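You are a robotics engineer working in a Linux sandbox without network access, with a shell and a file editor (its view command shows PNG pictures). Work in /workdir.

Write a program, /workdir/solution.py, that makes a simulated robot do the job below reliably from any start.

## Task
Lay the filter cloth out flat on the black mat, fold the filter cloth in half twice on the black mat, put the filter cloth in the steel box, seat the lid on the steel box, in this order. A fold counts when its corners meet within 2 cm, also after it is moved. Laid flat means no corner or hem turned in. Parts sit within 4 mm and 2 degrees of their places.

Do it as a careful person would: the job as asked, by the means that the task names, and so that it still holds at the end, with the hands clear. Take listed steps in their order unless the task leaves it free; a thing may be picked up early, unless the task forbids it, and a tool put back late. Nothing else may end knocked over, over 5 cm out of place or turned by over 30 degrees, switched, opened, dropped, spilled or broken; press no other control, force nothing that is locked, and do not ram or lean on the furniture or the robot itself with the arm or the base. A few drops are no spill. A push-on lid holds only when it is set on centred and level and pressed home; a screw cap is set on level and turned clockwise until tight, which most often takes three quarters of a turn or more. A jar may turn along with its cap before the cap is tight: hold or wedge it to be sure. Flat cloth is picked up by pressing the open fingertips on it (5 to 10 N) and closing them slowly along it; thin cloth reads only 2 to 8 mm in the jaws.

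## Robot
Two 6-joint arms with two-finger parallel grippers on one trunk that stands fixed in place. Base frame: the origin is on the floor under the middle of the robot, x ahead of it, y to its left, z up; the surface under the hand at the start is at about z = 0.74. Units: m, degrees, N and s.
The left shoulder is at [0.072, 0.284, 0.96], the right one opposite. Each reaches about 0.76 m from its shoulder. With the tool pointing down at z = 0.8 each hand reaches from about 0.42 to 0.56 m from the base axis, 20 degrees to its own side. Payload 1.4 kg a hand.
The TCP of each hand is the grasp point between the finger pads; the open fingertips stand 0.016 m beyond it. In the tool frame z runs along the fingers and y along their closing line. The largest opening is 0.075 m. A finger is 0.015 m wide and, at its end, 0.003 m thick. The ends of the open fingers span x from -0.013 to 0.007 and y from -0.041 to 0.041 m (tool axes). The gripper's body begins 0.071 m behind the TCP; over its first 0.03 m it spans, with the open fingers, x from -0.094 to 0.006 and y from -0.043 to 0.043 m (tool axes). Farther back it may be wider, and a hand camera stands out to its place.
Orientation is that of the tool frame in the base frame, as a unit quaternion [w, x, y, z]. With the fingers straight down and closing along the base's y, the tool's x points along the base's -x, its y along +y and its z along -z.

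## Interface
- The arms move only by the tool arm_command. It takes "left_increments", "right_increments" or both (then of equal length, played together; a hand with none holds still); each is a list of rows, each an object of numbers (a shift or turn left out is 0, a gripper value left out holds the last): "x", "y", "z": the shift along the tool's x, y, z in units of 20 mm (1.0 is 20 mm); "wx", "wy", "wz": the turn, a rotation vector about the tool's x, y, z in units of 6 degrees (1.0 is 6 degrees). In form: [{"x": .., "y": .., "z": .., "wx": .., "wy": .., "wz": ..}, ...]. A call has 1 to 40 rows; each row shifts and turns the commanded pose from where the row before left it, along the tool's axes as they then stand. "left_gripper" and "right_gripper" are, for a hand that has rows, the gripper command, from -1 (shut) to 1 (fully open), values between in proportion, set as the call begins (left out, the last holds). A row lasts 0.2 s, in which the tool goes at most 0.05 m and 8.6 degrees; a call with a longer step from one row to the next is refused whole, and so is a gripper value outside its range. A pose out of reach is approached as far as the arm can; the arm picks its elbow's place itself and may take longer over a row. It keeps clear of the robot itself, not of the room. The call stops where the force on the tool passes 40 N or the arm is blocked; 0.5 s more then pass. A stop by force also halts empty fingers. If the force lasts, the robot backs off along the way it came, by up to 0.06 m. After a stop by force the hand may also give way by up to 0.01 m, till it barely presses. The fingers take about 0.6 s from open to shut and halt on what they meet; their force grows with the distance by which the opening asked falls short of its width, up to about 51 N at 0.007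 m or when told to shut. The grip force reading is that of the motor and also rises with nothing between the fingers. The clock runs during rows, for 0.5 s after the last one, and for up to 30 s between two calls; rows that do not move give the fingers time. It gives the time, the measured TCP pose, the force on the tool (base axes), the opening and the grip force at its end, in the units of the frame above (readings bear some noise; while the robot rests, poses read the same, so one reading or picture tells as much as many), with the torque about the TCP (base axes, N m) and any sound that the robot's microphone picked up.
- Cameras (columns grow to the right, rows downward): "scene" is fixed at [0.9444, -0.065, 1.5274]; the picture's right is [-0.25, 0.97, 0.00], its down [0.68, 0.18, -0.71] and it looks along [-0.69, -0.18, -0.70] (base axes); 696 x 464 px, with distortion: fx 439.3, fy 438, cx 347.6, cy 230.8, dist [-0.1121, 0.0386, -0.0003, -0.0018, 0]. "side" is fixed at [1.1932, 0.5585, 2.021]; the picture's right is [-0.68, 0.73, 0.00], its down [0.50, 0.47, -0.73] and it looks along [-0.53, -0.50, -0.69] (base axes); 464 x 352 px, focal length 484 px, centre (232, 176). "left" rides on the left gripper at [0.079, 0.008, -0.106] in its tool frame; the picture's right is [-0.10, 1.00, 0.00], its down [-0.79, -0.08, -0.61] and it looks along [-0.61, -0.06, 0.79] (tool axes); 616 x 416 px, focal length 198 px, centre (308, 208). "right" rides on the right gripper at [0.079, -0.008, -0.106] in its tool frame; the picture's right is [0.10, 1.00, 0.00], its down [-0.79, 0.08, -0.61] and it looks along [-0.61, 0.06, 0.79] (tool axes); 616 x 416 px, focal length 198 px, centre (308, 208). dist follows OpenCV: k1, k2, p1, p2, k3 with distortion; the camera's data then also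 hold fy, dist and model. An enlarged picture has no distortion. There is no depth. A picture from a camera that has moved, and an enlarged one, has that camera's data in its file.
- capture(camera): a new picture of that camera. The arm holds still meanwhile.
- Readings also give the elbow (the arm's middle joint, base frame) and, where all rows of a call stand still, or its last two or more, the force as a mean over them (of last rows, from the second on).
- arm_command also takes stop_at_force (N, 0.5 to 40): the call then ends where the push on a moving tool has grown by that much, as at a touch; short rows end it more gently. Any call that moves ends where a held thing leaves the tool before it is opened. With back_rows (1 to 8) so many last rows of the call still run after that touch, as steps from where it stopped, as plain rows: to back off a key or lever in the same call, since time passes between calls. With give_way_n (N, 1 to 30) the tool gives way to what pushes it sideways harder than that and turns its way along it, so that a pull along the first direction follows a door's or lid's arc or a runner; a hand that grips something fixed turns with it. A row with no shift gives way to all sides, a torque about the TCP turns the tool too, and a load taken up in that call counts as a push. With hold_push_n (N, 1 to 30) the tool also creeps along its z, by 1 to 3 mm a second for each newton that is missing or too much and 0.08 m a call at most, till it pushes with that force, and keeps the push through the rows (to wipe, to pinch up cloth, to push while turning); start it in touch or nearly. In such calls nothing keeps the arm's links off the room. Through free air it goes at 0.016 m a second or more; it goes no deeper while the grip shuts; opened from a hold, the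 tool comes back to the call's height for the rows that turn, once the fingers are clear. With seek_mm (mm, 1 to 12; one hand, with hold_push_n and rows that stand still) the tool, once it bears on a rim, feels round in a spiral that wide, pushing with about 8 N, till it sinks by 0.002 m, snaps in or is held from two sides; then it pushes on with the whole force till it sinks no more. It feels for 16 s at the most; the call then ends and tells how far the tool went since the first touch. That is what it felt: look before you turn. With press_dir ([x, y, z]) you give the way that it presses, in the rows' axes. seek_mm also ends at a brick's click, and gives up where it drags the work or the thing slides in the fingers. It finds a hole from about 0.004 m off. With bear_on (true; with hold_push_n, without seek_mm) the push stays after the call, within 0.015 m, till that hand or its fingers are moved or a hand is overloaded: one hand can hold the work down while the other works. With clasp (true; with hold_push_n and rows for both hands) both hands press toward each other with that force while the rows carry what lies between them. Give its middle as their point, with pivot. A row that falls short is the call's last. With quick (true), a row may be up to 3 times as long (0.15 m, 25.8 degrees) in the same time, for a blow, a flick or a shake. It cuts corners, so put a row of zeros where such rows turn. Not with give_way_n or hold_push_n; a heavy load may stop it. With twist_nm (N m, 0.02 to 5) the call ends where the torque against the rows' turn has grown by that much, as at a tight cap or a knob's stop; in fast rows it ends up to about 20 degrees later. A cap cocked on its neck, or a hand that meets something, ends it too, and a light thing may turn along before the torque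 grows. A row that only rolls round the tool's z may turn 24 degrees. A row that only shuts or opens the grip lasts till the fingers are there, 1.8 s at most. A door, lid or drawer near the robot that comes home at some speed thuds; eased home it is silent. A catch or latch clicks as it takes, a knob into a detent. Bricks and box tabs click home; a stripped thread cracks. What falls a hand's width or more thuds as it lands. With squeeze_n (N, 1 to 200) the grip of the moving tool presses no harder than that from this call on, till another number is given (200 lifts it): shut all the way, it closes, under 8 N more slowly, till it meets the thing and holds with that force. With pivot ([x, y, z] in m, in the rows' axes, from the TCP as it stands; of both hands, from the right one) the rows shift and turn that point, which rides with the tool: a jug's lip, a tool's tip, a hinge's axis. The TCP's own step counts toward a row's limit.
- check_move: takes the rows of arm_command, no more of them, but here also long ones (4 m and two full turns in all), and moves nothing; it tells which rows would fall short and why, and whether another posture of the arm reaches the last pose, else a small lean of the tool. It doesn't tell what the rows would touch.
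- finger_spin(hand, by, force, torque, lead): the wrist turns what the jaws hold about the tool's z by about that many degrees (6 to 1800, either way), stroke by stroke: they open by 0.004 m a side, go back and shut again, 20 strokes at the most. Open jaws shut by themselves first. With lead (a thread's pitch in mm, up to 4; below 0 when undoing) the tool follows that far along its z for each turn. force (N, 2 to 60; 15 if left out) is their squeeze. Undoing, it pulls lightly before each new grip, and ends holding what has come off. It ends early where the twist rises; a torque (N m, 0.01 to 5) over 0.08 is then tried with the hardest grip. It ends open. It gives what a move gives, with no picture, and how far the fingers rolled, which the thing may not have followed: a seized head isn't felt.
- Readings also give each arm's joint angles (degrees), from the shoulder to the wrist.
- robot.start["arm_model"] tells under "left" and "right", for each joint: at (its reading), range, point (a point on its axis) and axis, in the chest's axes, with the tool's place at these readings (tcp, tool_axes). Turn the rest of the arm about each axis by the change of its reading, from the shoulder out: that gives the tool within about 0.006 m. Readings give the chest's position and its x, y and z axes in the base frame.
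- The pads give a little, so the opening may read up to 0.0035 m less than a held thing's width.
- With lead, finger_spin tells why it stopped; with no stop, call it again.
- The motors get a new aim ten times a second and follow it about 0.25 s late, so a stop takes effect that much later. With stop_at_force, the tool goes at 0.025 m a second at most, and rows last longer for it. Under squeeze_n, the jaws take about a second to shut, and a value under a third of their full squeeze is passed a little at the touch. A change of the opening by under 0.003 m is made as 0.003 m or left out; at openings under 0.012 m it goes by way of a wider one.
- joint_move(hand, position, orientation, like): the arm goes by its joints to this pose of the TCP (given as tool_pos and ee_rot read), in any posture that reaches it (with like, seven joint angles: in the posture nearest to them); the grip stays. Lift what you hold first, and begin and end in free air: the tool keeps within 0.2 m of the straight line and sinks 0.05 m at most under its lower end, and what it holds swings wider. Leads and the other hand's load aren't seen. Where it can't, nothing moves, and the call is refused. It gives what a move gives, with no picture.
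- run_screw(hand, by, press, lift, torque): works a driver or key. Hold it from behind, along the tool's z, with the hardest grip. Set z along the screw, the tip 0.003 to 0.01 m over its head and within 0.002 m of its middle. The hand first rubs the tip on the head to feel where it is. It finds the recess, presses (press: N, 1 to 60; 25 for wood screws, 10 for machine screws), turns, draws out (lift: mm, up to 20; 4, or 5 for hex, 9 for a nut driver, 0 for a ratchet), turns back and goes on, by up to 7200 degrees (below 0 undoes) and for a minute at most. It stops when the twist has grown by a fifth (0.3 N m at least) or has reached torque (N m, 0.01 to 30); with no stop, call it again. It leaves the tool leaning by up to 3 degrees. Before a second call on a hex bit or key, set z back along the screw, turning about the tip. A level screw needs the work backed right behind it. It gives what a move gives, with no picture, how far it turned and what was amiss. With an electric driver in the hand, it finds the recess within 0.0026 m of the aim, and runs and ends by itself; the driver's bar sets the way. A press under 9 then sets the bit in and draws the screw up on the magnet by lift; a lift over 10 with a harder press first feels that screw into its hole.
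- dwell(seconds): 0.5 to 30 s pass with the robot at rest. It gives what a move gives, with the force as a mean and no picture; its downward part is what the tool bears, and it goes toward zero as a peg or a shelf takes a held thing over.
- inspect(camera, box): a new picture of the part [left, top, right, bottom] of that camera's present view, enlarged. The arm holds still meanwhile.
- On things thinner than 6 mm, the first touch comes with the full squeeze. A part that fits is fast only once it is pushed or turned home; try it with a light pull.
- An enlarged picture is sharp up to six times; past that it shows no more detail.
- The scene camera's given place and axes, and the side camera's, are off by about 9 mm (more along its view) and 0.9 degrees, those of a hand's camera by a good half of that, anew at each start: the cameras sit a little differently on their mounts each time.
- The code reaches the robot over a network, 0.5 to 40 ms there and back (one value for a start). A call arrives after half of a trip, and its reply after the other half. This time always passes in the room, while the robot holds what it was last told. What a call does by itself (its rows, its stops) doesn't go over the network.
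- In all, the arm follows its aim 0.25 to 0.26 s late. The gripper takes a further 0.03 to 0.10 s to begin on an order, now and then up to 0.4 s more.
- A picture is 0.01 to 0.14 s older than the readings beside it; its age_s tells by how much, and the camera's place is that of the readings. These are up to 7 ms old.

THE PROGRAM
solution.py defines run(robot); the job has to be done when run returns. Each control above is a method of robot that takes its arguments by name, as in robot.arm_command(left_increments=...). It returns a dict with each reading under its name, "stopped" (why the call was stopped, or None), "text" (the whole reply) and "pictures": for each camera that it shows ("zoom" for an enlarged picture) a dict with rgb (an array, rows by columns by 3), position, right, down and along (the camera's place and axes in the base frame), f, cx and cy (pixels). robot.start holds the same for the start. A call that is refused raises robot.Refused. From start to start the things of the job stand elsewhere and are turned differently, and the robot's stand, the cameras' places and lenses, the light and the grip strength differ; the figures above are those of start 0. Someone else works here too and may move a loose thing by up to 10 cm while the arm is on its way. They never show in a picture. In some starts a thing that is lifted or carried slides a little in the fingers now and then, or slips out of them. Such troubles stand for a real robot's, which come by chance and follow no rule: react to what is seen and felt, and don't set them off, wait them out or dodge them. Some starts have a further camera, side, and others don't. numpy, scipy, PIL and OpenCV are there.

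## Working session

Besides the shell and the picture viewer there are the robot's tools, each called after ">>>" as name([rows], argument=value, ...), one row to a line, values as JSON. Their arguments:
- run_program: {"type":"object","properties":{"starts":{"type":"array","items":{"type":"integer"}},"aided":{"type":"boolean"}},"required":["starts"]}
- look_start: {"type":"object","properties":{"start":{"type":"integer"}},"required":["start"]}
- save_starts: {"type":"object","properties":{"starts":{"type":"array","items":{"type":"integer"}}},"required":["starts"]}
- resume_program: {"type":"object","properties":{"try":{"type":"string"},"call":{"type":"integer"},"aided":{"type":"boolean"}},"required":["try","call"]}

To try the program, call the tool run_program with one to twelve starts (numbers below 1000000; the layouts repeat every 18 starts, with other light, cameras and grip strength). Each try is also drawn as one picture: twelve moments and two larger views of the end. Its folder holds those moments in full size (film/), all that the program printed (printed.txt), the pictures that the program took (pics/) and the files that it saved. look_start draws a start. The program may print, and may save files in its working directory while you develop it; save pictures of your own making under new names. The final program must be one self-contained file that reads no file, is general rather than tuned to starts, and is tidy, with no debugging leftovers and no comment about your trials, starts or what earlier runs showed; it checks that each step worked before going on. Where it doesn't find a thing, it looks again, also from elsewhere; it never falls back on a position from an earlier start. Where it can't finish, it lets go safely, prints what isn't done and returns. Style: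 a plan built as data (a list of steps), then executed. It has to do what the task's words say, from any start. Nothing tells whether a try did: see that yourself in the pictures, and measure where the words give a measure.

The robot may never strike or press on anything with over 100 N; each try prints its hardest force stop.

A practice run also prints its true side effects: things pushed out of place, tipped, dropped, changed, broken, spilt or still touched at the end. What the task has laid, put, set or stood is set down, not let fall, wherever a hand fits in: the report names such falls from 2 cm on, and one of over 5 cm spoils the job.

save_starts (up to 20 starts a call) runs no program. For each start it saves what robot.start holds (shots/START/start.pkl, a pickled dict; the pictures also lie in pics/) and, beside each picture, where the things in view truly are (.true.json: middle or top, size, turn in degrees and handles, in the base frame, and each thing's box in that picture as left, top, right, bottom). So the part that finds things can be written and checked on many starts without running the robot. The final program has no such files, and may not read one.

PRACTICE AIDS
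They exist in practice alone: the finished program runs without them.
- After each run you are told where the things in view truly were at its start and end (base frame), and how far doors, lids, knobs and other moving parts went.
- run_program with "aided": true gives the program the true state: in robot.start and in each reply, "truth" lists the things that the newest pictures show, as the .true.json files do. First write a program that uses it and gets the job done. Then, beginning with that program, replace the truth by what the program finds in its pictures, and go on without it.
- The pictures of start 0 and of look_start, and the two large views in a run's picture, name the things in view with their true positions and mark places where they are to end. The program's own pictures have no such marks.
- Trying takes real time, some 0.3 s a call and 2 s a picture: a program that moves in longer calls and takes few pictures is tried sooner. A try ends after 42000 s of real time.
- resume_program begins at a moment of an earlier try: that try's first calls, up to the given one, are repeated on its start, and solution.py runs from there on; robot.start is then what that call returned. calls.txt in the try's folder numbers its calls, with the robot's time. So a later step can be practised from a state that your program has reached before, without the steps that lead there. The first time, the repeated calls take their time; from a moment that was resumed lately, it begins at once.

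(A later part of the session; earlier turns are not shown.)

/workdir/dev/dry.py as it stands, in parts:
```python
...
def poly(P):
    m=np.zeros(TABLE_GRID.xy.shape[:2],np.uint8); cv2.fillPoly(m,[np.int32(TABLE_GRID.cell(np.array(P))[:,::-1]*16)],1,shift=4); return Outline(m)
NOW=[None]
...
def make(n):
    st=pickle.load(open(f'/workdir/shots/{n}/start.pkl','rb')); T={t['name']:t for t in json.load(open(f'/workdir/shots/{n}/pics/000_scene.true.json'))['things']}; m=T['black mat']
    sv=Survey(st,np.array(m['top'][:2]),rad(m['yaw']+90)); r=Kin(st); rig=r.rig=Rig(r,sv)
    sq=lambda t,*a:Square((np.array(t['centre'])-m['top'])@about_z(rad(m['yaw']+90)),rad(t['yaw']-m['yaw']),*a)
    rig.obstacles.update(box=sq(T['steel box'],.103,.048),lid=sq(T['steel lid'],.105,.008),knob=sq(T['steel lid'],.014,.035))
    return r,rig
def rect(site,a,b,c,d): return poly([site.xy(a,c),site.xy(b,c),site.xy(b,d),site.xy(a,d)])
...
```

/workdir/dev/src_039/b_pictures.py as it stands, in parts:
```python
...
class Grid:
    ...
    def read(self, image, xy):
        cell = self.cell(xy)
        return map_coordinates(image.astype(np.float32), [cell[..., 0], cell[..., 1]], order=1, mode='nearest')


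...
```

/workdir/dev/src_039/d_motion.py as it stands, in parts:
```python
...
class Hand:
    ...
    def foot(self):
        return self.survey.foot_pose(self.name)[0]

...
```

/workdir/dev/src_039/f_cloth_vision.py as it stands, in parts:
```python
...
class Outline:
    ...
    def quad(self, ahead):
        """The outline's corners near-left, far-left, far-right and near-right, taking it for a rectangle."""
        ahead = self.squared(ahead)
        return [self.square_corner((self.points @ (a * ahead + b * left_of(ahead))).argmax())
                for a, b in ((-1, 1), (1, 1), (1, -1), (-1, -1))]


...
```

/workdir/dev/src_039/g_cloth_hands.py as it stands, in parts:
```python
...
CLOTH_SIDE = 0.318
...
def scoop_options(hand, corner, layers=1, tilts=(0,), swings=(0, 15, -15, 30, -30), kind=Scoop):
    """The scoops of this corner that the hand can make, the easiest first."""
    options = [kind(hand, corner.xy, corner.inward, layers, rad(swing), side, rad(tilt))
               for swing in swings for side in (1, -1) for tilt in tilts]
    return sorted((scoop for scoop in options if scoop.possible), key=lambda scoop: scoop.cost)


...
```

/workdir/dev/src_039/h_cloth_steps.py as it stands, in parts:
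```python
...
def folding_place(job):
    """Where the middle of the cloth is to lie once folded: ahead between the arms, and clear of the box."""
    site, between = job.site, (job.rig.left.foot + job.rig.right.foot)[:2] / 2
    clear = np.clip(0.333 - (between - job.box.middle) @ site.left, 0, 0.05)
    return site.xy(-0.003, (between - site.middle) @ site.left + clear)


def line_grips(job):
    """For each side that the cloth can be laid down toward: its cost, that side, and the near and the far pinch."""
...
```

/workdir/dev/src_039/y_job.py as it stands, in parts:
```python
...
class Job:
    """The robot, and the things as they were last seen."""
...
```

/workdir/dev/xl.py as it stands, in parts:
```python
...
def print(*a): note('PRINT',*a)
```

View /workdir/dev/t.png

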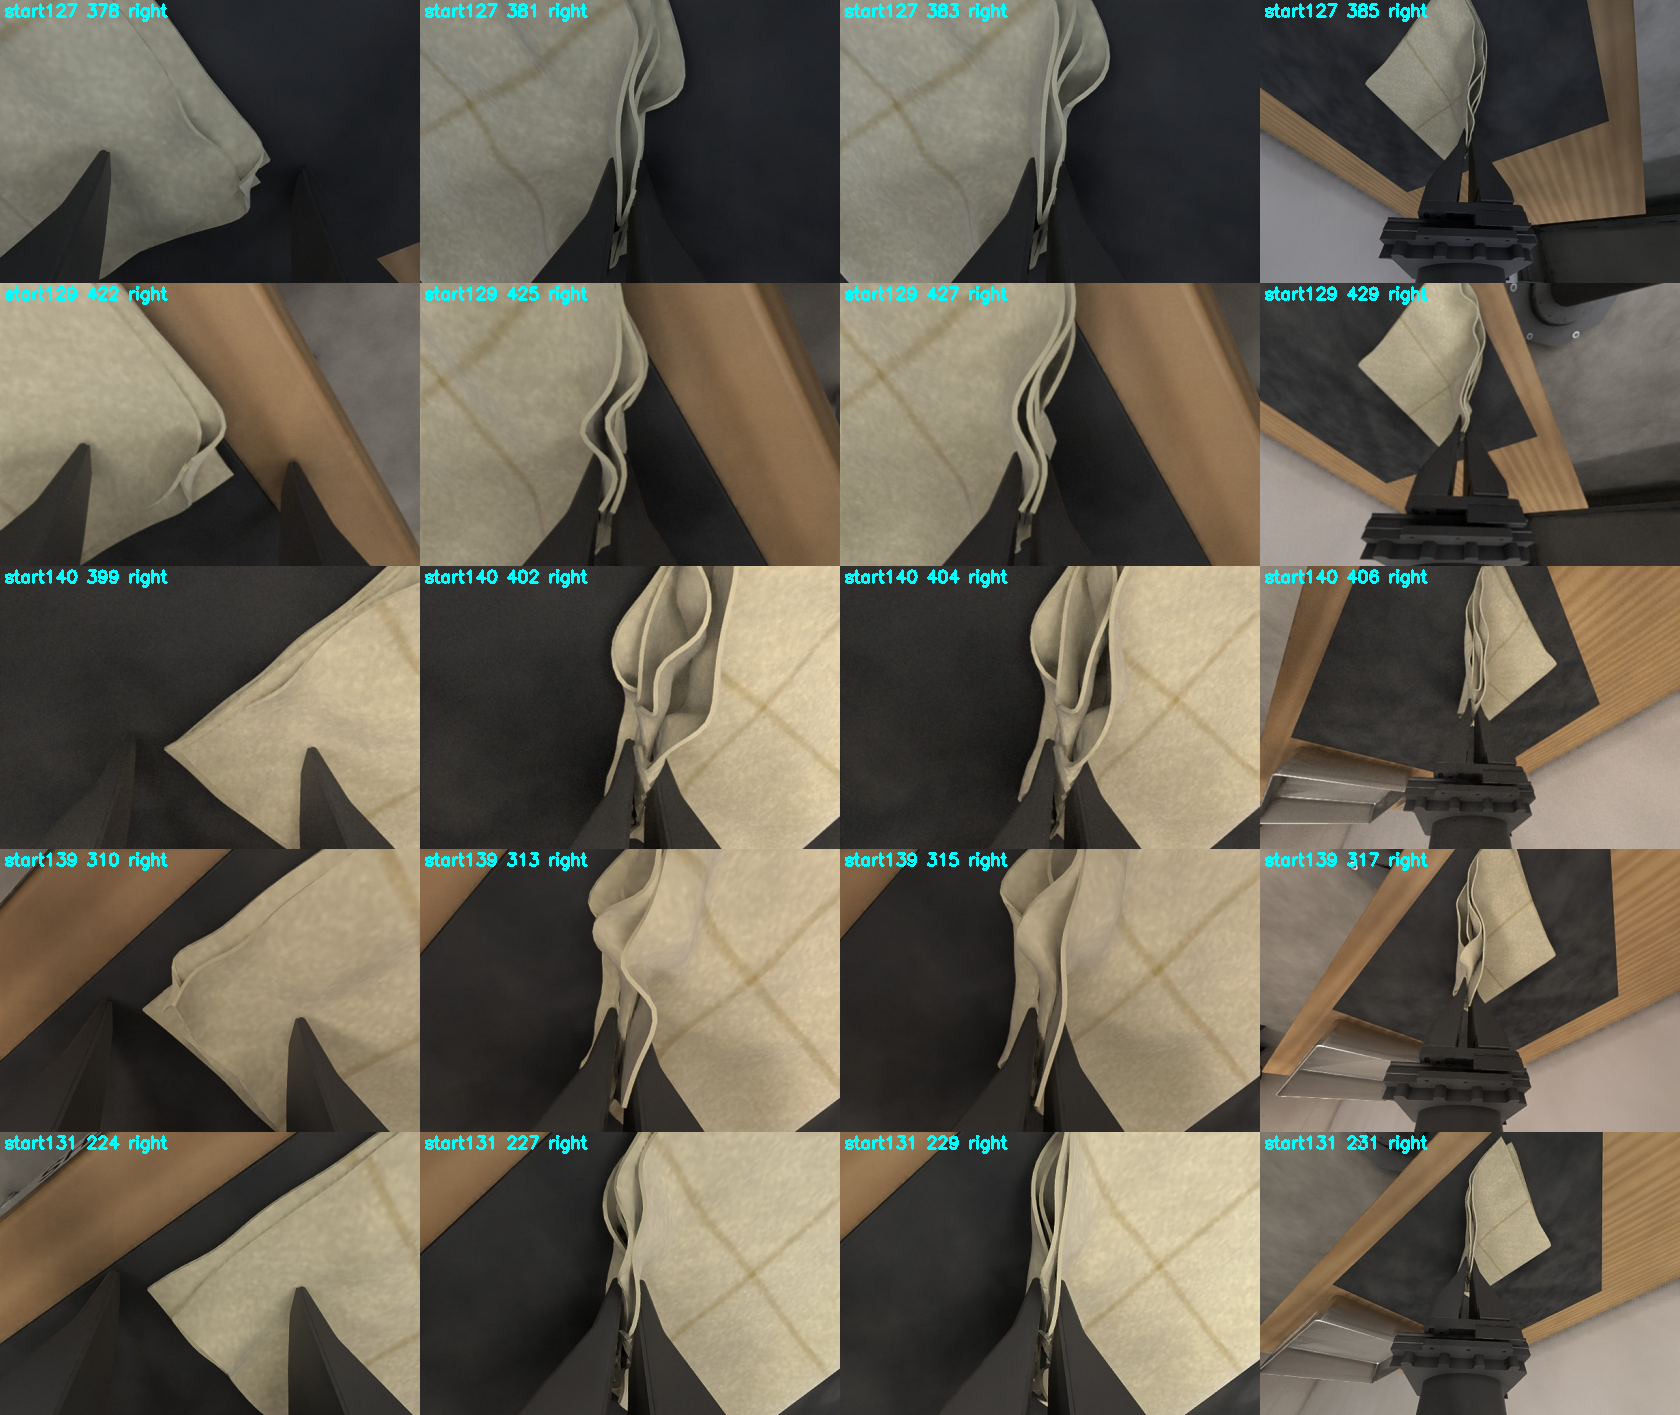

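```bash
cd /workdir; cat src/d_motion.py
```

```text
# ---------------------------------------------------------------- motion

JOINT_SIGNS = {'left': np.array([-1, 1, 1, 1, 1, 1]), 'right': np.array([1, 1, 1, 1, -1, -1])}
JOINT_STIFFNESS = np.array([80., 80, 80, 10, 10, 10])
JOINT_EASE = np.array([1, 1, 1, 0.5, 0.3, 0.3])
OPEN = 0.075
ROW_TIME = 0.2
GRIPPER_BALLS = np.array([[-0.044, 0, -0.12, 0.04], [-0.066, 0, -0.085, 0.045], [-0.022, 0, -0.085, 0.045],
                          [0.04, 0, -0.105, 0.014], [0.085, 0, -0.112, 0.021], [-0.02, 0, -0.045, 0.032],
                          [-0.008, 0, -0.015, 0.02], [-0.003, 0, 0.005, 0.012]])
PLATE = np.array([[-0.09, -0.432, 0.795], [0.161, 0.432, 0.858]])
PLATE_MARGINS = np.array([0.017, 0.015, 0.017, 0.017, 0.034, 0.035, 0.015, 0.016, 0.038, 0.038, 0.048])
ARM_GAP = 0.02
ELBOW_SPARE = rad(37)


def grip_axes(facing, tilt=0.0, tilt_heading=None):
    """Tool axes with the camera looking along facing, and the fingers tilted toward tilt_heading."""
    toward = facing if tilt_heading is None else tilt_heading
    return turn(-tilt * np.r_[left_of(direction(toward)), 0]) @ about_z(facing) @ FINGERS_DOWN


def gap_between(balls, others):
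    return (norm(balls[:, None, :3] - others[:, :3], axis=2) - balls[:, 3:] - others[:, 3]).min()


def tip_jacobian(q):
    def tip(angles):
        tcp, axes = chain(angles)[3:]
        return tcp + axes @ TCP_TO_TIP
    return np.array([(tip(q + 1e-4 * e) - tip(q)) / 1e-4 for e in np.eye(6)]).T


class Hand:
    """One arm, addressed by the true pose of the point between its fingertips."""

    def __init__(self, name, survey, start, obstacles):
        self.name, self.survey, self.obstacles = name, survey, obstacles
        self.read(start)
        self.aim = self.q.copy()
        self.goal = self.q.copy()
        self.load, self.support, self.burden = np.zeros(6), np.zeros(6), 0.0
        self.opening, self.astray = OPEN, False

    def read(self, reply):
        angles = np.array(reply[self.name + '_joint angles'])[[0, 1, 3, 4, 5, 6]]
        self.q = rad(angles - [0, 0, 0, 0, 90, 0]) * JOINT_SIGNS[self.name]
        self.width = reply[self.name + '_grip_width']
        self.force = self.survey.stand()[1] @ reply[self.name + '_wrist_force']

    @property
    def foot(self):
        return self.survey.foot_pose(self.name)[0]

    def pose(self, q=None):
        tcp, axes = self.survey.tool_pose(self.name, self.q if q is None else q)
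        return tcp + axes @ TCP_TO_TIP, axes

    @property
    def tip(self):
        return self.pose()[0]

    def joints(self, tip, axes):
        return self.survey.joints_for(self.name, tip - axes @ TCP_TO_TIP, axes)

    def crowding(self, q):
        """How far each part of the hand intrudes on the room kept round the robot, the table and the things on it."""
        balls = self.balls(q)[-11:]
        shift, swing = self.survey.stand()
        centres = (balls[:, :3] - shift) @ swing
        gaps = [norm(centres - np.clip(centres, *PLATE), axis=1) - balls[:, 3] - PLATE_MARGINS,
                norm(balls[3:, :2] - self.foot[:2], axis=1) - balls[3:, 3] - 0.07,
                balls[:-3, 2] - balls[:-3, 3] - MAT_Z - 0.015]
        gaps += [thing.gaps(balls[:-2]) - 0.013 for thing in self.obstacles.values()]
        return np.maximum(-np.concatenate(gaps), 0)

    def can_take(self, q, intrusion=0.0):
        return joint_room(q) > rad(2) and self.crowding(q).max() <= intrusion

    def reach(self, tip, axes, guess=None, hinge=None):
        """Joint angles that put the fingertips there, the axes turned as little as need be, and that about the hinge."""
        def misfit(q):
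            place, actual = self.pose(q)
            error = turn_vector(actual @ axes.T)
            error = error if hinge is None else error - 0.7 * (error @ hinge) * hinge
            return np.r_[(place - tip) / 0.0005, error / rad(10), self.crowding(q) / 0.001]

        low, high = JOINT_LOW + rad(2), JOINT_HIGH - rad(2)
        low[2] = np.interp(tip[2] - MAT_Z, [0.035, 0.08], [low[2], ELBOW_SPARE + rad(2)])  # a stretched arm shakes
        q = self.joints(tip, axes)
        guess = q if guess is None else guess
        if self.can_take(q) and q[2] > low[2] and abs(q[5] - guess[5]) < np.pi:
            return q
        return least_squares(misfit, np.clip(guess, low + 0.01, high - 0.01), bounds=(low, high), ftol=1e-3,
                             max_nfev=60).x

    def shifted(self, q, tip):
        """Joint angles near these that bring the fingertips to this place nearby."""
        for _ in range(3):
            slopes = self.survey.foot_pose(self.name)[1] @ tip_jacobian(q) * JOINT_EASE
            step = slopes.T @ np.linalg.solve(slopes @ slopes.T + 1e-4 * np.eye(3), tip - self.pose(q)[0])
            q = np.clip(q + JOINT_EASE * step, JOINT_LOW - rad(2), JOINT_HIGH + rad(2))
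        return q

    def outward(self, xy):
        return heading(np.asarray(xy)[:2] - self.foot[:2])

    def balls(self, q=None):
        """Balls (x, y, z, radius) that cover the arm; the last eight are the hand."""
        q = (self.q if q is None else q) + self.survey.x[self.survey.part[self.name]][:6]
        elbow, joint, wrist, tcp, axes = chain(q)
        motor = wrist + 0.055 * np.cross(about_z(q[0])[:, 1], unit(joint - wrist))
        centres = np.vstack([np.linspace(0 * elbow, elbow, 6), np.linspace(elbow, joint, 6), wrist, motor,
                             tcp + GRIPPER_BALLS[:, :3] @ axes.T])
        foot, lean = self.survey.foot_pose(self.name)
        return np.c_[foot + centres @ lean.T, np.r_[np.full(14, 0.042), GRIPPER_BALLS[:, 3]]]

    def fingers(self, q, opening):
        """Balls that cover the fingers at this opening."""
        tip, axes = self.pose(q)
        return np.array([np.r_[tip + axes @ [x, side * (opening / 2 + y), z], radius] for side in (1, -1)
                         for x, y, z, radius in ((0, 0, -0.006, 0.008), (-0.004, 0.002, -0.024, 0.012),
                                                 (-0.01, 0.004, -0.045, 0.018))])

    def bearing(self, force, q=None):
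        """The joint offsets with which the fingertips exert this force."""
        return tip_jacobian(self.q if q is None else q).T @ (self.survey.stand()[1].T @ force) / JOINT_STIFFNESS

    def aims_along(self, path, load):
        """Joint aims that make the sticking joints follow the path, bear the hand's burden and end with this load."""
        usual = stiction(self.q)
        lead = np.clip(self.aim - self.q - self.load - self.support, -1.8 * usual, 1.8 * usual)
        ways = first_ways = np.sign(lead)
        surplus = np.maximum(np.abs(lead) - usual, -rad(0.15)) * (np.abs(lead) > 0.6 * usual) * (not self.load.any())
        driven, last, aims = np.zeros(6, bool), self.q, []
        for k, q in enumerate(path):
            moves, presses = np.abs(q - last) > rad(0.1), np.abs(load) > 0.5 * usual
            ways = np.where(presses, np.sign(load), np.where(moves, np.sign(q - last), ways))
            driven, last = driven | moves | presses, np.where(moves, q, last)
            kept = (ways == first_ways) * (np.abs(q - self.q) < rad(15)) * ~presses
            lead = lead + driven * np.clip(ways * (stiction(q) + kept * surplus) - lead, -rad(1.6), rad(1.6))
            share = min((k + 1) / max(len(path) - 1, 1), 1)
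            self.support = self.bearing(self.burden * UP, q) if self.burden else np.zeros(6)
            aims.append(q + lead + self.support + self.load + share * (load - self.load))
        return aims


def row_between(before, after):
    """The row that leads from one set of joint angles to another."""
    (tcp, axes), (next_tcp, next_axes) = chain(before)[3:], chain(after)[3:]
    numbers = np.r_[axes.T @ (next_tcp - tcp) / 0.02, turn_vector(axes.T @ next_axes) / rad(6)]
    return dict(zip(('x', 'y', 'z', 'wx', 'wy', 'wz'), numbers.tolist()))


def row_length(before, after):
    """That row's share of the longest step allowed."""
    numbers = list(row_between(before, after).values())
    return max(norm(numbers[:3]) * 0.02 / 0.049, norm(numbers[3:]) * 6 / 8.4)


def short_steps(before, after):
    """The way between two sets of joint angles for each hand, cut into steps that a row can make."""
    parts = int(np.ceil(max(row_length(a, b) for a, b in zip(before, after))))
    if parts <= 1:
        return [after]
    stops = np.linspace(before, after, parts + 1)
    return [step for a, b in zip(stops, stops[1:]) for step in short_steps(a, b)]


def paced(path):
    """The path (steps by hands by joints), slowed where it is fast and eased in and out."""
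    lengths = np.array([max(max(row_length(a, b) for a, b in zip(before, after)), np.abs(after - before).max() / rad(13))
                        for before, after in zip(path, path[1:])])
    gone = np.cumsum(lengths) - lengths / 2
    allowed = np.minimum(np.sqrt(0.04 + np.minimum(0.5 * gone, 0.22 * (lengths.sum() - gone))), 0.86)
    times = np.r_[0, np.cumsum(np.maximum(lengths / allowed, 1))]
    return interp1d(times, path, axis=0)(np.linspace(0, times[-1], int(np.ceil(times[-1] - 0.01)) + 1))


class Rig:
    """Both arms and all cameras."""

    def __init__(self, robot, survey):
        self.robot, self.survey, self.obstacles, self.time = robot, survey, {}, 0.0
        self.left, self.right = self.hands = [Hand(name, survey, robot.start, self.obstacles) for name in HANDS]

    def other(self, hand):
        return self.right if hand is self.left else self.left

    def hidden(self, view):
        """Where the robot may stand between the camera and the table."""
        mask = np.uint8(~view.clear_of_gripper())
        shift, swing = self.survey.stand()
        plate = np.array([[x, y, z] for x in np.linspace(*PLATE[:, 0], 3) for y in np.linspace(*PLATE[:, 1], 9)
                          for z in PLATE[:, 2]]) @ swing.T + shift
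        plate = plate[(plate - view.place) @ view.axes[:, 2] > 0.05]
        if len(plate):
            cv2.fillConvexPoly(mask, cv2.convexHull(np.int32(view.project(plate))), 1)
        for hand in self.hands:
            for ball in hand.balls()[:0 if hand.name == view.camera else None]:
                depth = (ball[:3] - view.place) @ view.axes[:, 2]
                if depth > 0.1:
                    radius = (ball[3] + 0.022) * view.focal[0] * norm(ball[:3] - view.place) / depth ** 2
                    cv2.circle(mask, tuple(int(n) for n in view.project(ball[:3])), int(radius), 1, -1)
        return mask > 0

    def read(self, reply):
        for hand in self.hands:
            hand.read(reply)
        self.time = reply['time_s']
        return reply

    def anchor(self, hand):
        """Make the pose where the hand is its commanded pose, which is unknown after a row fell short."""
        q = hand.q.copy()
        tcp, axes = chain(q)[3:]
        angles = np.degrees(q * JOINT_SIGNS[hand.name]) + [0, 0, 0, 0, 90, 0]
        with suppress(self.robot.Refused):
            self.read(self.robot.joint_move(hand=hand.name, position=(self.survey.foot[hand.name] + tcp).tolist(),
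                                            orientation=np.roll(Rotation.from_matrix(axes).as_quat(), 1).tolist(),
                                            like=np.insert(angles, 2, 0).tolist()))
            hand.aim, hand.astray = q, False
        note('anchor', hand.name, not hand.astray)

    def command(self, steps, **arguments):
        """One call that leads the hands' aims through these steps; its reply, and the number of rows that ran."""
        for hand, aims in steps.items():
            arguments[hand.name + '_increments'] = [row_between(a, b) for a, b in zip([hand.aim] + aims, aims)]
        reply = self.read(self.robot.arm_command(**arguments))
        short = dict(re.findall(r'(\w+) hand out of reach.*?row (\d+)', reply['text'])) if len(steps) == 2 else {}
        count = min([len(aims)] + [int(row) for row in short.values()])
        for hand, aims in steps.items():
            hand.aim, hand.astray = aims[count - 1], hand.astray or hand.name in short
            if reply['stopped']:
                hand.aim, hand.goal, hand.astray = hand.q.copy(), hand.q.copy(), False
                hand.load, hand.support = np.zeros(6), np.zeros(6)
            adrift = hand.opening > 0 and np.abs(hand.aim - hand.q - hand.load).max() > rad(4)
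            if (hand.astray or adrift) and hand.tip[2] > MAT_Z + 0.025:
                self.anchor(hand)
        return reply, count

    def set_jaws(self, openings):
        for hand, opening in openings.items():
            hand.opening = opening
        return {hand.name + '_gripper': float(2 * opening / OPEN - 1) for hand, opening in openings.items()}

    def play(self, paths, openings=None, loads=None, **options):
        """Run joint paths of equal length; False if the robot stopped short of their end."""
        hands, aims = list(paths), []
        path = paced(np.stack([[hand.q] + list(paths[hand]) for hand in hands], 1))
        for k, hand in enumerate(hands):
            load = (loads or {}).get(hand, np.zeros(6))
            aims.append(hand.aims_along(list(path[1:, k]) + [path[-1, k]], load))
            hand.goal, hand.load = path[-1, k], load
        steps = [np.array([hand.aim for hand in hands])]
        for step in np.stack(aims, 1):
            steps += short_steps(steps[-1], step)
        steps, jaws, setbacks = steps[1:], self.set_jaws(openings or {}), 0
        while steps:
            chunk = (short_steps(np.array([hand.aim for hand in hands]), steps[0]) + steps[1:])
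            reply, count = self.command({hand: [step[k] for step in chunk[:40]] for k, hand in enumerate(hands)},
                                        **jaws, **options)
            setbacks += count < len(chunk[:40])
            if reply['stopped'] or 'meet the other arm' in reply['text'] or setbacks > 3:
                return False
            steps, jaws = chunk[count:], {}
        return True

    def skirt(self, before, after, depth=3):
        """The step from one set of joint angles to the next, with more stops where it would cut close by something."""
        middle = {hand: (before[hand] + q) / 2 for hand, q in after.items()}
        cutting = [hand for hand, q in middle.items() if hand.crowding(q).max() > 0.007]
        if not cutting or not depth:
            return [after]
        for hand in cutting:
            place = (hand.pose(before[hand])[0] + hand.pose(after[hand])[0]) / 2
            middle[hand] = hand.reach(place, hand.pose(middle[hand])[1], middle[hand])
        if any(hand.crowding(middle[hand]).max() > 0.007 for hand in cutting):
            return [after]
        return self.skirt(before, middle, depth - 1) + self.skirt(middle, after, depth - 1)

    def trace(self, routes, speed, rows=1, arcs=False):
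        """Joint paths that lead the fingertips in step through lists of joint angles, straight or round the shoulder."""
        steps = [{hand: hand.q for hand in routes}]
        stops = {hand: [(hand.pose(q)[0], q) for q in [hand.q] + route] for hand, route in routes.items()}
        for k in range(len(next(iter(routes.values())))):
            legs = {hand: stop[k] + stop[k + 1] for hand, stop in stops.items()}
            count = max(max(norm(end - tip) / (speed * ROW_TIME), np.abs(end_q - q).max() / rad(12))
                        for tip, q, end, end_q in legs.values())
            for share in np.linspace(0, 1, max(int(np.ceil(count)), rows) + 1)[1:]:
                step = {}
                for hand, (tip, q, end, end_q) in legs.items():
                    place = tip + share * (end - tip)
                    if arcs:
                        radii = norm(np.array([tip, end])[:, :2] - hand.foot[:2], axis=1)
                        place[:2] = hand.foot[:2] + np.interp(share, [0, 1], radii) * direction(hand.outward(place))
                    step[hand] = hand.shifted(q + share * (end_q - q), place)
                    if share < 1 and hand.crowding(step[hand]).max() > 0.003:
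                        step[hand] = hand.reach(place, hand.pose(step[hand])[1], step[hand])
                steps += self.skirt(steps[-1], step)
        return {hand: [step[hand] for step in steps[1:]] for hand in routes}

    def line(self, routes, speed=0.2, rows=1, **extras):
        return self.play(self.trace(routes, speed, rows), **extras)

    def swing(self, goals, **extras):
        """Go to these joint angles by the shortest way."""
        count = int(max(np.abs(q - hand.q).max() / rad(12) for hand, q in goals.items())) + 2
        return self.play({hand: np.linspace(hand.q, q, count)[1:] for hand, q in goals.items()}, **extras)

    def travel(self, goals, **extras):
        """Go through free air to these joint angles, one hand waiting for the other where they would meet."""
        paths = self.trace({hand: [q] for hand, q in goals.items()}, 0.25, arcs=True)
        count = len(next(iter(paths.values())))
        balls = [[hand.balls(q) for q in [hand.q] + paths.get(hand, [hand.q] * count)] for hand in self.hands]

        def steps(wait):
            return np.clip(np.arange(count + abs(wait) + 1)[:, None] - np.maximum([wait, -wait], 0), 0, count)

        def gap(wait):
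            return min(gap_between(balls[0][i], balls[1][j]) for i, j in steps(wait))

        wait = max((0, -count // 2, count // 2, -count, count), key=lambda wait: min(gap(wait), ARM_GAP))
        went = self.play({hand: [([hand.q] + paths[hand])[k] for k in ks[1:]]
                          for hand, ks in zip(self.hands, steps(wait).T) if hand in goals}, **extras)
        return went or all(norm(hand.tip - hand.pose(q)[0]) < 0.035 for hand, q in goals.items())

    def settle(self, hands, within=0.003, tries=2):
        """Nudge the joints until the fingertips rest where they were last sent."""
        for _ in range(tries):
            astray = [hand for hand in hands if norm(hand.tip - hand.pose(hand.goal)[0]) > within]
            if astray:
                self.play({hand: [hand.goal] for hand in astray})

    def grip(self, openings, rows=2, **options):
        """Set the fingers' openings while the arms keep their aim."""
        self.command({hand: [hand.aim] * rows for hand in openings}, **self.set_jaws(openings), **options)

    def rest(self, seconds):
        self.read(self.robot.dwell(seconds=seconds))

    def look(self, camera):
        """A new picture; that of a hand camera is fitted to the mat."""
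        for pause in (0, 1.0):
            if pause:
                self.rest(pause)
            view = self.survey.view(camera, self.robot.capture(camera=camera)['pictures'][camera])
            view.registered = camera not in HANDS or self.survey.register(view)
            if view.registered:
                break
        view.hidden = self.hidden(view)
        return view

    def glance(self, hand):
        """A new picture of a hand's camera, placed by the arm's readings alone."""
        return self.survey.view(hand.name, self.robot.capture(camera=hand.name)['pictures'][hand.name])

    def zoom(self, view, points, margin=0.0):
        """An enlarged picture, from where the view was taken, of the part round these points."""
        spots = np.array([point + margin * np.array([x, y, 0]) for point in points for x in (-1, 1) for y in (-1, 1)])
        pixels, size = view.project(spots), np.array(view.rgb.shape[1::-1])
        span = size * np.clip((np.ptp(pixels, axis=0) / size).max(), 1 / 6, 1)
        corner = np.clip((pixels.min(0) + pixels.max(0) - span) / 2, 0, size - span)
        box = [int(n) for n in np.r_[corner, corner + span]]
        close = self.survey.view(view.camera, self.robot.inspect(camera=view.camera, box=box)['pictures']['zoom'])
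        close.place, close.axes = view.place, view.axes
        close.hidden = self.hidden(close)
        return close

    def fixed_views(self, points, margin=0.0):
        """Enlarged pictures of these points from the cameras that stand in the room."""
        return [self.zoom(self.survey.view(*start), points, margin) for start in self.survey.fixed.items()]

    def close_views(self, hands, points, margin):
        """Enlarged pictures of these points from the cameras in the room and those of these hands."""
        return self.fixed_views(points, margin) + [self.zoom(self.look(hand.name), points, margin) for hand in hands]
```

```bash
cd /workdir; cat src/f_cloth_vision.py; cat dev/dry.py; cat dev/fake.py | head -70
```

```text
# ---------------------------------------------------------------- seeing the cloth

TABLE_GRID = Grid((-0.30, -0.47), (0.37, 0.50), 0.001)


def disc(radius):
    return cv2.getStructuringElement(cv2.MORPH_ELLIPSE, (2 * radius + 1,) * 2)


def largest_patch(mask):
    """The outline of the mask's largest patch as (row, column) cells, and the patch with its holes filled."""
    outlines = cv2.findContours(np.uint8(mask), cv2.RETR_EXTERNAL, cv2.CHAIN_APPROX_NONE)[0]
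    filled = np.zeros(mask.shape, np.uint8)
    if not outlines:
        return np.zeros((0, 2)), filled > 0
    outline = max(outlines, key=cv2.contourArea)
    return outline[:, 0, ::-1], cv2.drawContours(filled, [outline], 0, 1, -1) > 0


def table_pixels(view):
    """Where the view shows the table top or what lies on it."""
    rows, columns = view.rgb.shape[:2]
    pixels = np.stack(np.meshgrid(np.arange(2, columns, 4), np.arange(2, rows, 4)), -1)
    xy = view.on_plane(pixels)[..., :2]
    on_table = (xy @ SIDE_NORMALS[:, :2].T < TABLE_SIDES + [-0.005, 0.03, 0.03, 0]).all(-1)
    return cv2.resize(np.uint8(on_table), (columns, rows), interpolation=cv2.INTER_NEAREST) > 0


def cloth_pixels(view):
    """Where the view shows the cloth: bright, and of a hue that no blend of wood and grey has."""
    logs = np.log(cv2.GaussianBlur(view.rgb.astype(np.float32), (0, 0), 2.0) + 4)
    tint = logs[..., :2] - logs[..., 1:] - view.white
    hue, light = tint[..., 1] - 1.47 * tint[..., 0], view.logs[..., 1]
    usable = table_pixels(view) & (view.rgb[..., 2] < 246)
    plain = usable & (hue < 0.055)
    if plain.sum() > 2000:
        hue = hue - np.median(hue[plain])
    hued = usable & (hue > 0.045) & (tint[..., 1] > 0.08) & ((view.rgb[..., 0] < 248) | (tint[..., 1] < 0.25))
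    sure = cv2.erode(np.uint8(hued), disc(4)) > 0
    if sure.sum() < 30:
        return np.zeros(light.shape, bool)
    level = np.percentile(light[sure], 60)
    dark = plain & (light < level - 0.5) & view.grey() & ~view.hidden
    floor = np.median(light[dark]) + 0.2 if dark.sum() > 2000 else level - 0.7
    core = cv2.morphologyEx(np.uint8(hued & (light > floor)), cv2.MORPH_OPEN, disc(2))
    rim = ((cv2.dilate(core, disc(3)) > 0) & (light > np.maximum(cv2.dilate(light, disc(3)) - 0.42, floor))
           & (view.tint()[..., 0] < 0.14) & (tint[..., 1] > 0.09))
    mask = np.uint8(rim | (cv2.erode(core, disc(3)) > 0))
    return cv2.medianBlur(cv2.morphologyEx(mask, cv2.MORPH_CLOSE, disc(2)), 3) > 0


class Outline:
    """The cloth's outline on the mat's plane, as points a millimetre apart, counter-clockwise."""

    def __init__(self, mask):
        cells, self.mask = largest_patch(mask)
        self.area = self.mask.sum() * TABLE_GRID.step ** 2
        self.points = np.zeros((0, 2))
        if self.area > 5e-4:
            xy = gaussian_filter1d(TABLE_GRID.place(cells), 1.0, axis=0, mode='wrap')
            xy = xy if cv2.contourArea(np.float32(xy), True) > 0 else xy[::-1]
            along = np.r_[0, np.cumsum(norm(np.diff(xy, axis=0), axis=1))]
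            self.points = np.stack([np.interp(np.arange(0, along[-1], 0.001), along, c) for c in xy.T], 1)
            self.middle = TABLE_GRID.place(np.argwhere(self.mask).mean(0))

    def peaks(self, arm, widest):
        """Where the outline, taken at this scale, turns left most sharply."""
        if len(self.points) < 4 * arm:
            return []
        ahead, behind = (unit(np.roll(self.points, -k, 0) - self.points) for k in (arm, -arm))
        angles = np.arctan2((left_of(ahead) * behind).sum(1), (ahead * behind).sum(1)) % (2 * np.pi)
        return np.flatnonzero((angles == minimum_filter1d(angles, arm, mode='wrap')) & (angles < widest))

    def square_corner(self, index):
        """The corner that the sides round this point of the outline would make, were its tip not turned."""
        def fitted(wider, missing):
            rough = Corner(np.roll(self.points, -index, 0), 36 + 2 * wider, 80 + 2 * wider, 1.5 * missing)
            start = self.nearest(self.crossing(rough.xy, rough.inward))
            return Corner(np.roll(self.points, -start, 0), 27 + wider, 70 + wider, missing)

        corner = fitted(0, 0.02)
        if corner.doubt < 6 or len(self.points) < 900:
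            return corner
        return min(corner, fitted(22, 0.04), key=lambda corner: corner.doubt)

    @cached_property
    def corners(self):
        """The pointed places of the outline, and the square corners whose tips stand up or are turned in."""
        pointed = [Corner(np.roll(self.points, -k, 0), 4, 32, 0.001) for k in self.peaks(22, rad(135))]
        cropped = [self.square_corner(k) for k in self.peaks(55, rad(122))]
        corners = []
        for corner in sorted(pointed + [c for c in cropped if c.doubt < 7 and c.blunt > 0.003], key=lambda c: c.doubt):
            if all(norm(corner.xy - other.xy) > 0.03 for other in corners):
                corners.append(corner)
        return corners

    def nearest(self, xy):
        return int(norm(self.points - xy, axis=1).argmin())

    def crossing(self, xy, along):
        """The place nearest to xy where the outline crosses the line through it."""
        aside = np.abs((self.points - xy) @ left_of(along))
        return self.points[(norm(self.points - xy, axis=1) + 10 * aside).argmin()]

    def bulge(self, start, end, skip=0.0):
        """How far the outline strays from the straight line between two of its places, the shorter way round."""
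        first, last = sorted((self.nearest(start), self.nearest(end)))
        arc = min(self.points[first:last + 1], np.vstack([self.points[last:], self.points[:first + 1]]), key=len)
        middle = np.minimum(norm(arc - start, axis=1), norm(arc - end, axis=1)) >= skip
        return np.abs((arc[middle] - start) @ left_of(unit(end - start))).max(initial=0)

    def squared(self, way):
        """The direction of the side that runs most nearly that way, taking the outline for a rectangle."""
        if len(self.points) < 300:
            raise Failed('the cloth is not in view')
        angle = rad(cv2.minAreaRect(np.float32(self.points))[2])
        return direction(heading(way) + wrap(angle - heading(way), np.pi / 2))

    def quad(self, ahead):
        """The outline's corners near-left, far-left, far-right and near-right, taking it for a rectangle."""
        ahead = self.squared(ahead)
        return [self.square_corner((self.points @ (a * ahead + b * left_of(ahead))).argmax())
                for a, b in ((-1, 1), (1, 1), (1, -1), (-1, -1))]


class Corner:
    """A corner of an outline that starts there: where its sides meet, how much of its tip is missing, how sure it is."""

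    def __init__(self, points, first, last, missing):
        sides, anchors, wobble = [], [], 0
        for stretch in (points[first:last], points[-first:-last:-1]):
            anchor, way = stretch.mean(0), np.linalg.svd(stretch - stretch.mean(0))[2][0]
            wobble = max(wobble, np.abs((stretch - anchor) @ left_of(way)).max())
            sides.append(way * np.sign(way @ (stretch[-1] - stretch[0])))
            anchors.append(anchor)
        steps = np.linalg.lstsq(np.transpose([sides[0], -sides[1]]), anchors[1] - anchors[0], rcond=None)[0]
        crossing = anchors[0] + steps[0] * sides[0]
        self.inward = unit(sides[0] + sides[1])
        tip = min(np.vstack([points[:last], points[-last:]]), key=lambda xy: xy @ self.inward)
        self.blunt = max((tip - crossing) @ self.inward, 0)
        self.xy = tip if self.blunt == 0 else crossing if self.blunt < missing + 0.003 else points[0]
        self.handle = self.xy + max((points[0] - self.xy) @ self.inward - 0.012, 0) * self.inward
        self.angle = np.arccos(np.clip(sides[0] @ sides[1], -1, 1))
        self.doubt = (((self.angle - np.pi / 2) / rad(12)) ** 2 + (max(self.blunt - missing, 0) / 0.0015) ** 2
                      + (wobble / 0.0015) ** 2 + missing / 0.01)


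def cloth_outline(views):
    """The outline of what some view shows as cloth and no view shows as bare."""
    cloth, bare = False, False
    for view in views:
        pixels, light = cloth_pixels(view), view.logs[..., 1]
        pale = ~pixels & ~view.wood() & (light > (np.median(light[pixels]) - 0.3 if pixels.any() else np.inf))
        unknown = view.hidden | (cv2.dilate(cv2.erode(np.uint8(pale), disc(2)), disc(4)) > 0)
        shown = cv2.morphologyEx(np.uint8(TABLE_GRID.draw(view, pixels, MAT_Z + 0.001) > 0.5), cv2.MORPH_CLOSE, disc(9))
        filled, known = largest_patch(shown)[1], TABLE_GRID.draw(view, ~unknown, MAT_Z + 0.001) > 0.9
        cloth, bare = cloth | filled, bare | known & ~filled & (shown == 0)
    return Outline(cv2.morphologyEx(np.uint8(cloth & ~bare), cv2.MORPH_OPEN, disc(1)))


def twill(view, outline, ahead):
    """Which way the ribs of the open cloth's weave slant: above zero where it is limp from near right to far left."""
    ahead, steps = outline.squared(ahead), np.arange(-0.125, 0.125, 0.001)
    spots = outline.middle + steps[:, None, None] * ahead + steps[:, None] * left_of(ahead)
    light = view.sample(view.logs.mean(2), view.project(np.dstack([spots, np.full(spots.shape[:2], MAT_Z + 0.002)])))
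    light = light - cv2.GaussianBlur(light, (0, 0), 6)

    def ribs(angle):
        waves = [cv2.getGaborKernel((49, 49), 8, angle, 10, 1, phase, cv2.CV_32F) for phase in (0, np.pi / 2)]
        return np.median(np.hypot(*[cv2.filter2D(light, -1, wave) for wave in waves]))

    return np.log(ribs(np.pi / 4) / ribs(-np.pi / 4))


def printed_line(views, xy, along, stretch, height, reach):
    """The point abreast of xy on the line that is printed along this stretch from it; None if none shows."""
    across = np.arange(-reach - 0.006, reach + 0.006, 0.0005)
    spots = xy + np.linspace(*stretch, 17)[:, None, None] * along + across[:, None] * left_of(along)
    offsets = []
    for view in views:
        pixels = view.project(np.dstack([spots, np.full(spots.shape[:2], MAT_Z + height)]))
        if view.inside(pixels).all() and not view.sample(np.uint8(view.hidden), pixels).any():
            blue = gaussian_filter1d(view.sample(view.logs[..., 2] - view.logs[..., 0], pixels).mean(0), 2)
            dip = np.minimum(blue[:-24], blue[24:]) - blue[12:-12]
            offsets += [across[12 + dip.argmax()]] if dip.max() > 0.012 else []
    return xy + np.median(offsets) * left_of(along) if offsets else None
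# dry.py layout.. : kinematic dry run of the cloth steps with scripted outlines
exec(open('/workdir/dev/load.py').read())
VERB='-v' in sys.argv
def note(*a):
    if VERB or a[0] in('  limp','fold plan','box plan','knob tilt','folded'): print('   ',*a)
def stage(*a): pass
stage_stroke=stage_lid=stage_box=stage_things=stage_fold=stage_scoop=stage_snap=stage
def stage_drag(): return .012
def stage_limpness(job): return 0
def limp_side(job,side): return side>0
exec([l for l in open('/workdir/dev/xl.py') if l.startswith('VARIANT')][0])
_hl=open('/workdir/src/h_cloth_steps.py').read().replace('if norm(left.tip - right.tip) < span + 0.018:','if norm(left.tip - right.tip) > 0.29:'); exec(compile(_hl,'h','exec'))
def left_behind(*a): return False
def stage_target(b,s): return b.middle
class Kin:
    Refused=RuntimeError
    def __init__(s,start):
        s.start=start; s.t=0; s.least=.008; s.q={h:rad(np.array(start[h+'_joint angles'])[[0,1,3,4,5,6]]-[0,0,0,0,90,0])*JOINT_SIGNS[h] for h in HANDS}; s.c={h:q.copy() for h,q in s.q.items()}; s.w=dict.fromkeys(HANDS,.075); s.rig=None; s.worst={}
    def reply(s):
        r=dict(stopped=None,text='',time_s=s.t)
        for h in HANDS:
            r[h+'_joint angles']=np.insert(np.degrees(s.q[h]*JOINT_SIGNS[h])+[0,0,0,0,90,0],2,0); r[h+'_grip_width']=s.w[h]; r[h+'_wrist_force']=np.zeros(3)
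        return r
    def arm_command(s,**k):
        n=len(k.get('left_increments') or k['right_increments']); assert 0<n<=40; s.t+=.2*n+.5
        import inspect; who='/'.join([f.function for f in inspect.stack(0) if f.function not in('arm_command','command','play','line','<module>')][:2])
        for i in range(n):
            for h in HANDS:
                if h+'_increments' in k:
                    row=k[h+'_increments'][i]; tcp,A=chain(s.c[h])[3:]; d=.02*np.array([row[a] for a in 'xyz']); w=rad(6)*np.array([row[a] for a in('wx','wy','wz')]); assert norm(d)<=.05 and norm(w)<=rad(8.6)
                    s.c[h]=solve_chain(tcp+A@d,A@turn(w)); st=stiction(s.q[h]); s.q[h]=np.clip(s.q[h],s.c[h]-st,s.c[h]+st)
            if min(x.pose(s.q[x.name])[0][2] for x in s.rig.hands)<MAT_Z-.004: continue
            B=[x.balls(s.q[x.name]) for x in s.rig.hands]
            for key,v in [('arms',gap_between(*B))]+[('crowd'+x.name[0],-x.crowding(s.q[x.name]).max()) for x in s.rig.hands]+[(nm,min(t.gaps(b).min() for b in B)) for nm,t in s.rig.obstacles.items()]: s.worst[key]=min(s.worst.get(key,(9,'')),(v,who+(f' {[int(s.rig.obstacles[key].gaps(b).argmin()) for b in B]}' if key in s.rig.obstacles else f' {s.rig.hands[key[-1]=="r"].crowding(s.q[HANDS[key[-1]=="r"]]).argmax()}' if key[0]=='c' else '')+f' {np.degrees(s.q[HANDS[key!="crowdl"]]).round()}'))
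        for h in HANDS:
            if h+'_gripper' in k: s.w[h]=max((k[h+'_gripper']+1)/2*.075,s.least)
        return s.reply()
    def dwell(s,seconds): s.t+=seconds; return s.reply()
    def report(s,tag): print(f'  {tag} t={s.t:.0f}',{k:(round(float(v)*1e3),w) for k,(v,w) in s.worst.items() if v<(-.004 if k[0]=='c' else .03 if k=='arms' else .012)}); s.worst={}
def poly(P):
    m=np.zeros(TABLE_GRID.xy.shape[:2],np.uint8); cv2.fillPoly(m,[np.int32(TABLE_GRID.cell(np.array(P))[:,::-1]*16)],1,shift=4); return Outline(m)
NOW=[None]
def cloth_outline(v): return NOW[0]
Rig.look=Rig.zoom=Rig.glance=lambda s,*a:None
def printed_line(views,xy,*a): return xy
Rig.fixed_views=lambda s,*a:[]
def make(n):
    st=pickle.load(open(f'/workdir/shots/{n}/start.pkl','rb')); T={t['name']:t for t in json.load(open(f'/workdir/shots/{n}/pics/000_scene.true.json'))['things']}; m=T['black mat']
    sv=Survey(st,np.array(m['top'][:2]),rad(m['yaw']+90)); r=Kin(st); rig=r.rig=Rig(r,sv)
    sq=lambda t,*a:Square((np.array(t['centre'])-m['top'])@about_z(rad(m['yaw']+90)),rad(t['yaw']-m['yaw']),*a)
    rig.obstacles.update(box=sq(T['steel box'],.103,.048),lid=sq(T['steel lid'],.105,.008),knob=sq(T['steel lid'],.014,.035))
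    return r,rig
def rect(site,a,b,c,d): return poly([site.xy(a,c),site.xy(b,c),site.xy(b,d),site.xy(a,d)])
Rig.close_views=lambda s,*a:[]
def fit_lid(v,l): return l
def fit_box(v,b): return b
def hide(v,l): return v
def rim_shows(*a): return False
Rig.look=Rig.zoom=Rig.glance=lambda s,*a:None
def _look(s,focus):
    s.rig.travel({hand: watch_pose(hand, focus) for hand in s.rig.hands}); s.cloth=NOW[0]; s.track([])
Job.look=_look
if __name__=='__main__':
  for n in [int(a) for a in sys.argv[1:] if a[0]!='-']:
    r,rig=make(n); job=Job(rig); site=job.site; h=.159; print(n,site.middle); t0=time.time(); job.box,job.lid=rig.obstacles['box'],rig.obstacles['lid']
    def go(f,o,tag,focus=MAT_FOCUS):
        if o is not None: job.cloth=NOW[0]=o
        try: f(job)
        except Failed as e: print('  FAILED',e)
        free_hands(job); job.look(focus); r.report(tag)
    job.look(MAT_FOCUS); r.report('start')
    if not lid_aside(job):
        r.least=.031; go(park_lid,None,'park'); job.lid=parking_place(job); job.look(MAT_FOCUS); r.least=.008; print('  aside',lid_aside(job))
    if '-s' in sys.argv:
      go(spread_cloth,poly([(-.07,.26),(-.2,.37),(-.08,.45),(.02,.36)]),'trail')
      job.misses=3; go(spread_cloth,poly(job.box.middle+np.array([(-.07,.07),(-.07,-.07),(.07,-.07),(.07,.07)])),'anywhere')
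      for tag,o in (('tri',poly([(-.13,.28),(-.13,-.15),(.09,.07)])),('sq',rect(site,-h,h,-h,h))): go(spread_cloth,o,tag)
    if '-m' in sys.argv:
      for a,b in ((-1,1),(1,1),(1,-1),(-1,-1)):
        r.least=.0022; job.shovelled=False; P=[site.xy(h*x,h*y) for x,y in ((-1,1),(1,1),(1,-1),(-1,-1))]; k=((-1,1),(1,1),(1,-1),(-1,-1)).index((a,b)); P=P[k:]+P[:k]
        go(lambda job:straighten_tip(job,job.cloth.quad(site.ahead)[k]),poly([P[0]+.02*unit(P[1]-P[0])]+P[1:]+[P[0]+.02*unit(P[3]-P[0])]),f'mend{k}'); r.least=.008
    job.limpness=1 if '-L' in sys.argv else -1 if '-R' in sys.argv else 0
    go(fold_once,rect(site,-h,h,-h,h),'fold1'); c=folding_place(job)-[CLOTH_SIDE/2,0]
    go(fold_again,poly(c+np.array([(0,-.081),(.324,-.081),(.324,.081),(0,.081)])),'fold2')
    go(box_cloth,poly(c+np.array([(0,-.081),(.16,-.081),(.16,.081),(0,.081)])),'box',STEEL_FOCUS)
    if '-l' in sys.argv:
      r.least=.031; go(seat_lid,None,'lid',STEEL_FOCUS); job.lid=Square(job.box.middle,job.box.yaw,LID_HALF,LID_ON_BOX); job.look(STEEL_FOCUS); print('  seated',seated(job)); r.report('check'); go(seat_lid,None,'relid',STEEL_FOCUS)
    print('  cpu',round(time.time()-t0))
# offline dry run of solution.py: a perfect robot with the start's pictures
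exec(open('/workdir/solution.py').read())
import sys
class Fake:
    Refused=Exception
    def __init__(s,n): s.start=pickle.load(open(f'/workdir/shots/{n}/start.pkl','rb')); import json; s.start['truth']=json.load(open(f'/workdir/shots/{n}/pics/000_scene.true.json'))['things']
r=Fake(int(sys.argv[1])); spy,rig,_=dev_rig(r)
L,R=rig.hands
for h in rig.hands:
    for xy in((0,.02),(-.08,.28)):
        p=watch_pose(h,np.array(xy)); print(h.name,p[0],np.degrees(h.joints(*p)))
    for f in (45,-135,0,135):
        for xy,hh in(((.2,.1),.35),((-.16,.1),0.01)):
            p=carry_pose(h,xy,hh,rad(f)); q=h.joints(*p); h.q=q; print(f,np.degrees(q),round(np.degrees(facing_of(h))),round(rig.plate_gap(h.balls(q)[-10:]),3))
```

```bash
cd /workdir; cat > dev/k8.py <<'E'
import sys; sys.argv=['x']; __name__='m'
exec(open('/workdir/dev/dry.py').read())
for n in range(1,18):
    r,rig=make(n); job=Job(rig); site=job.site; h=.159; job.box,job.lid=rig.obstacles['box'],rig.obstacles['lid']
    job.cloth=NOW[0]=rect(site,-h,h,-h,h); job.views=[]
    plans=line_grips(job); c=folding_place(job)-[CLOTH_SIDE/2,0]
    o=poly(c+np.array([(0,-.081),(.165,-.081),(.165,.081),(0,.081)])); Q=o.quad(site.ahead)
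    out=[]
    for k in (2,1):
        out.append([(round(np.degrees(s.swing)),round(np.degrees(s.facing)),round(np.degrees(s.tilt)),round(np.degrees(s.q[2]))) for s in scoop_options(rig.right,Q[k],4,(0,),(0,15,-15,30,-30,45,-45))[:3]])
    print(n,rig.right.foot[:2].round(3),'c',c.round(3),'hem sides',[-s for _,s,_ in plans],'FR',out[0][:1],'FL',out[1])
E
python3 dev/k8.py
```

```text
1 [-0.37 -0.23] c [-0.128  0.07 ] hem sides [1, -1] FR [(0, 45, 0, 54)] FL [(30, -15, 40, 63), (45, 0, 26, 60), (-45, 90, 28, 60)]
2 [-0.47 -0.23] c [-0.208  0.07 ] hem sides [1] FR [(0, 45, 4, 52)] FL [(45, 0, 30, 60), (-45, 90, 34, 60)]
3 [-0.47 -0.23] c [-0.208  0.07 ] hem sides [1] FR [(0, 45, 4, 52)] FL [(45, 0, 30, 60), (-45, 90, 34, 60)]
4 [-0.47 -0.23] c [-0.208  0.07 ] hem sides [1] FR [(0, 45, 4, 52)] FL [(45, 0, 30, 59), (-45, 90, 34, 60)]
5 [-0.42 -0.28] c [-0.178  0.02 ] hem sides [1, -1] FR [(0, 45, 0, 54)] FL [(30, -15, 40, 63), (45, 0, 26, 59), (-45, 90, 28, 60)]
6 [-0.37 -0.33] c [-0.128  0.016] hem sides [-1, 1] FR [(0, 45, 4, 47)] FL [(-45, 90, 36, 59), (45, 0, 38, 59)]
7 [-0.37 -0.33] c [-0.128  0.016] hem sides [-1, 1] FR [(0, 45, 4, 47)] FL [(-45, 90, 36, 59), (45, 0, 38, 59)]
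8 [-0.42 -0.33] c [-0.178  0.016] hem sides [-1, 1] FR [(0, 45, 4, 48)] FL [(-45, 90, 36, 59), (45, 0, 38, 59)]
9 [-0.47 -0.33] c [-0.208  0.016] hem sides [-1] FR [(0, 45, 10, 52)] FL [(45, 0, 42, 59), (-45, 90, 42, 59)]
10 [-0.37 -0.33] c [-0.128  0.016] hem sides [-1, 1] FR [(0, 45, 4, 47)] FL [(-45, 90, 36, 58), (45, 0, 38, 59)]
11 [-0.37 -0.28] c [-0.128  0.02 ] hem sides [1, -1] FR [(0, 45, 0, 54)] FL [(30, -15, 40, 63), (45, 0, 26, 60), (-45, 90, 28, 60)]
12 [-0.42 -0.28] c [-0.178  0.02 ] hem sides [1, -1] FR [(0, 45, 0, 54)] FL [(30, -15, 40, 63), (45, 0, 26, 60), (-45, 90, 28, 60)]
13 [-0.42 -0.28] c [-0.178  0.02 ] hem sides [1, -1] FR [(0, 45, 0, 54)] FL [(30, -15, 40, 63), (45, 0, 26, 59), (-45, 90, 28, 60)]
14 [-0.37 -0.23] c [-0.128  0.07 ] hem sides [1, -1] FR [(0, 45, 0, 54)] FL [(30, -15, 40, 63), (45, 0, 26, 59), (-45, 90, 28, 60)]
15 [-0.42 -0.23] c [-0.178  0.07 ] hem sides [1, -1] FR [(0, 45, 0, 54)] FL [(30, -15, 40, 63), (45, 0, 26, 59), (-45, 90, 28, 60)]
16 [-0.47 -0.23] c [-0.208  0.07 ] hem sides [1] FR [(0, 45, 4, 52)] FL [(45, 0, 30, 59), (-45, 90, 34, 60)]
17 [-0.42 -0.33] c [-0.178  0.016] hem sides [-1, 1] FR [(0, 45, 4, 47)] FL [(-45, 90, 36, 59), (45, 0, 38, 59)]
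```

```bash
cd /workdir; grep -h ' limp ' runs/03[89]*/notes.txt | awk '{print $4,$5,$7,$9}' | sort | uniq -c; for r in $(ls runs|grep -E '^039'); do n=$(grep -B1 '#### put the cloth' runs/$r/notes.txt | head -3 | grep -o '^\[[0-9]*' | head -1 | tr -d '['); echo -n "$r:$((n-7))-$n "; done
```

```text
      6 False False 1 1
      1 False False 1 2
      3 True True -1 1
      4 True True -1 2
      1 [-18, -1] -1 1
      1 [-5, 1] 1 1
      1 [-6, 1] 1 1
      1 [-65, -1] 1 2
      1 [-8, -1] 1 1
      1 [15, 1] -1 2
      1 [19, 1] -1 2
      1 [42, 1] -1 2
039_start127:365-372 039_start128:343-350 039_start129:409-416 039_start130:202-209 039_start131:211-218 039_start132:-7- 039_start134:291-298 039_start135:235-242 039_start137:270-277 039_start139:297-304 039_start140:386-393 039_start142:365-372 
```

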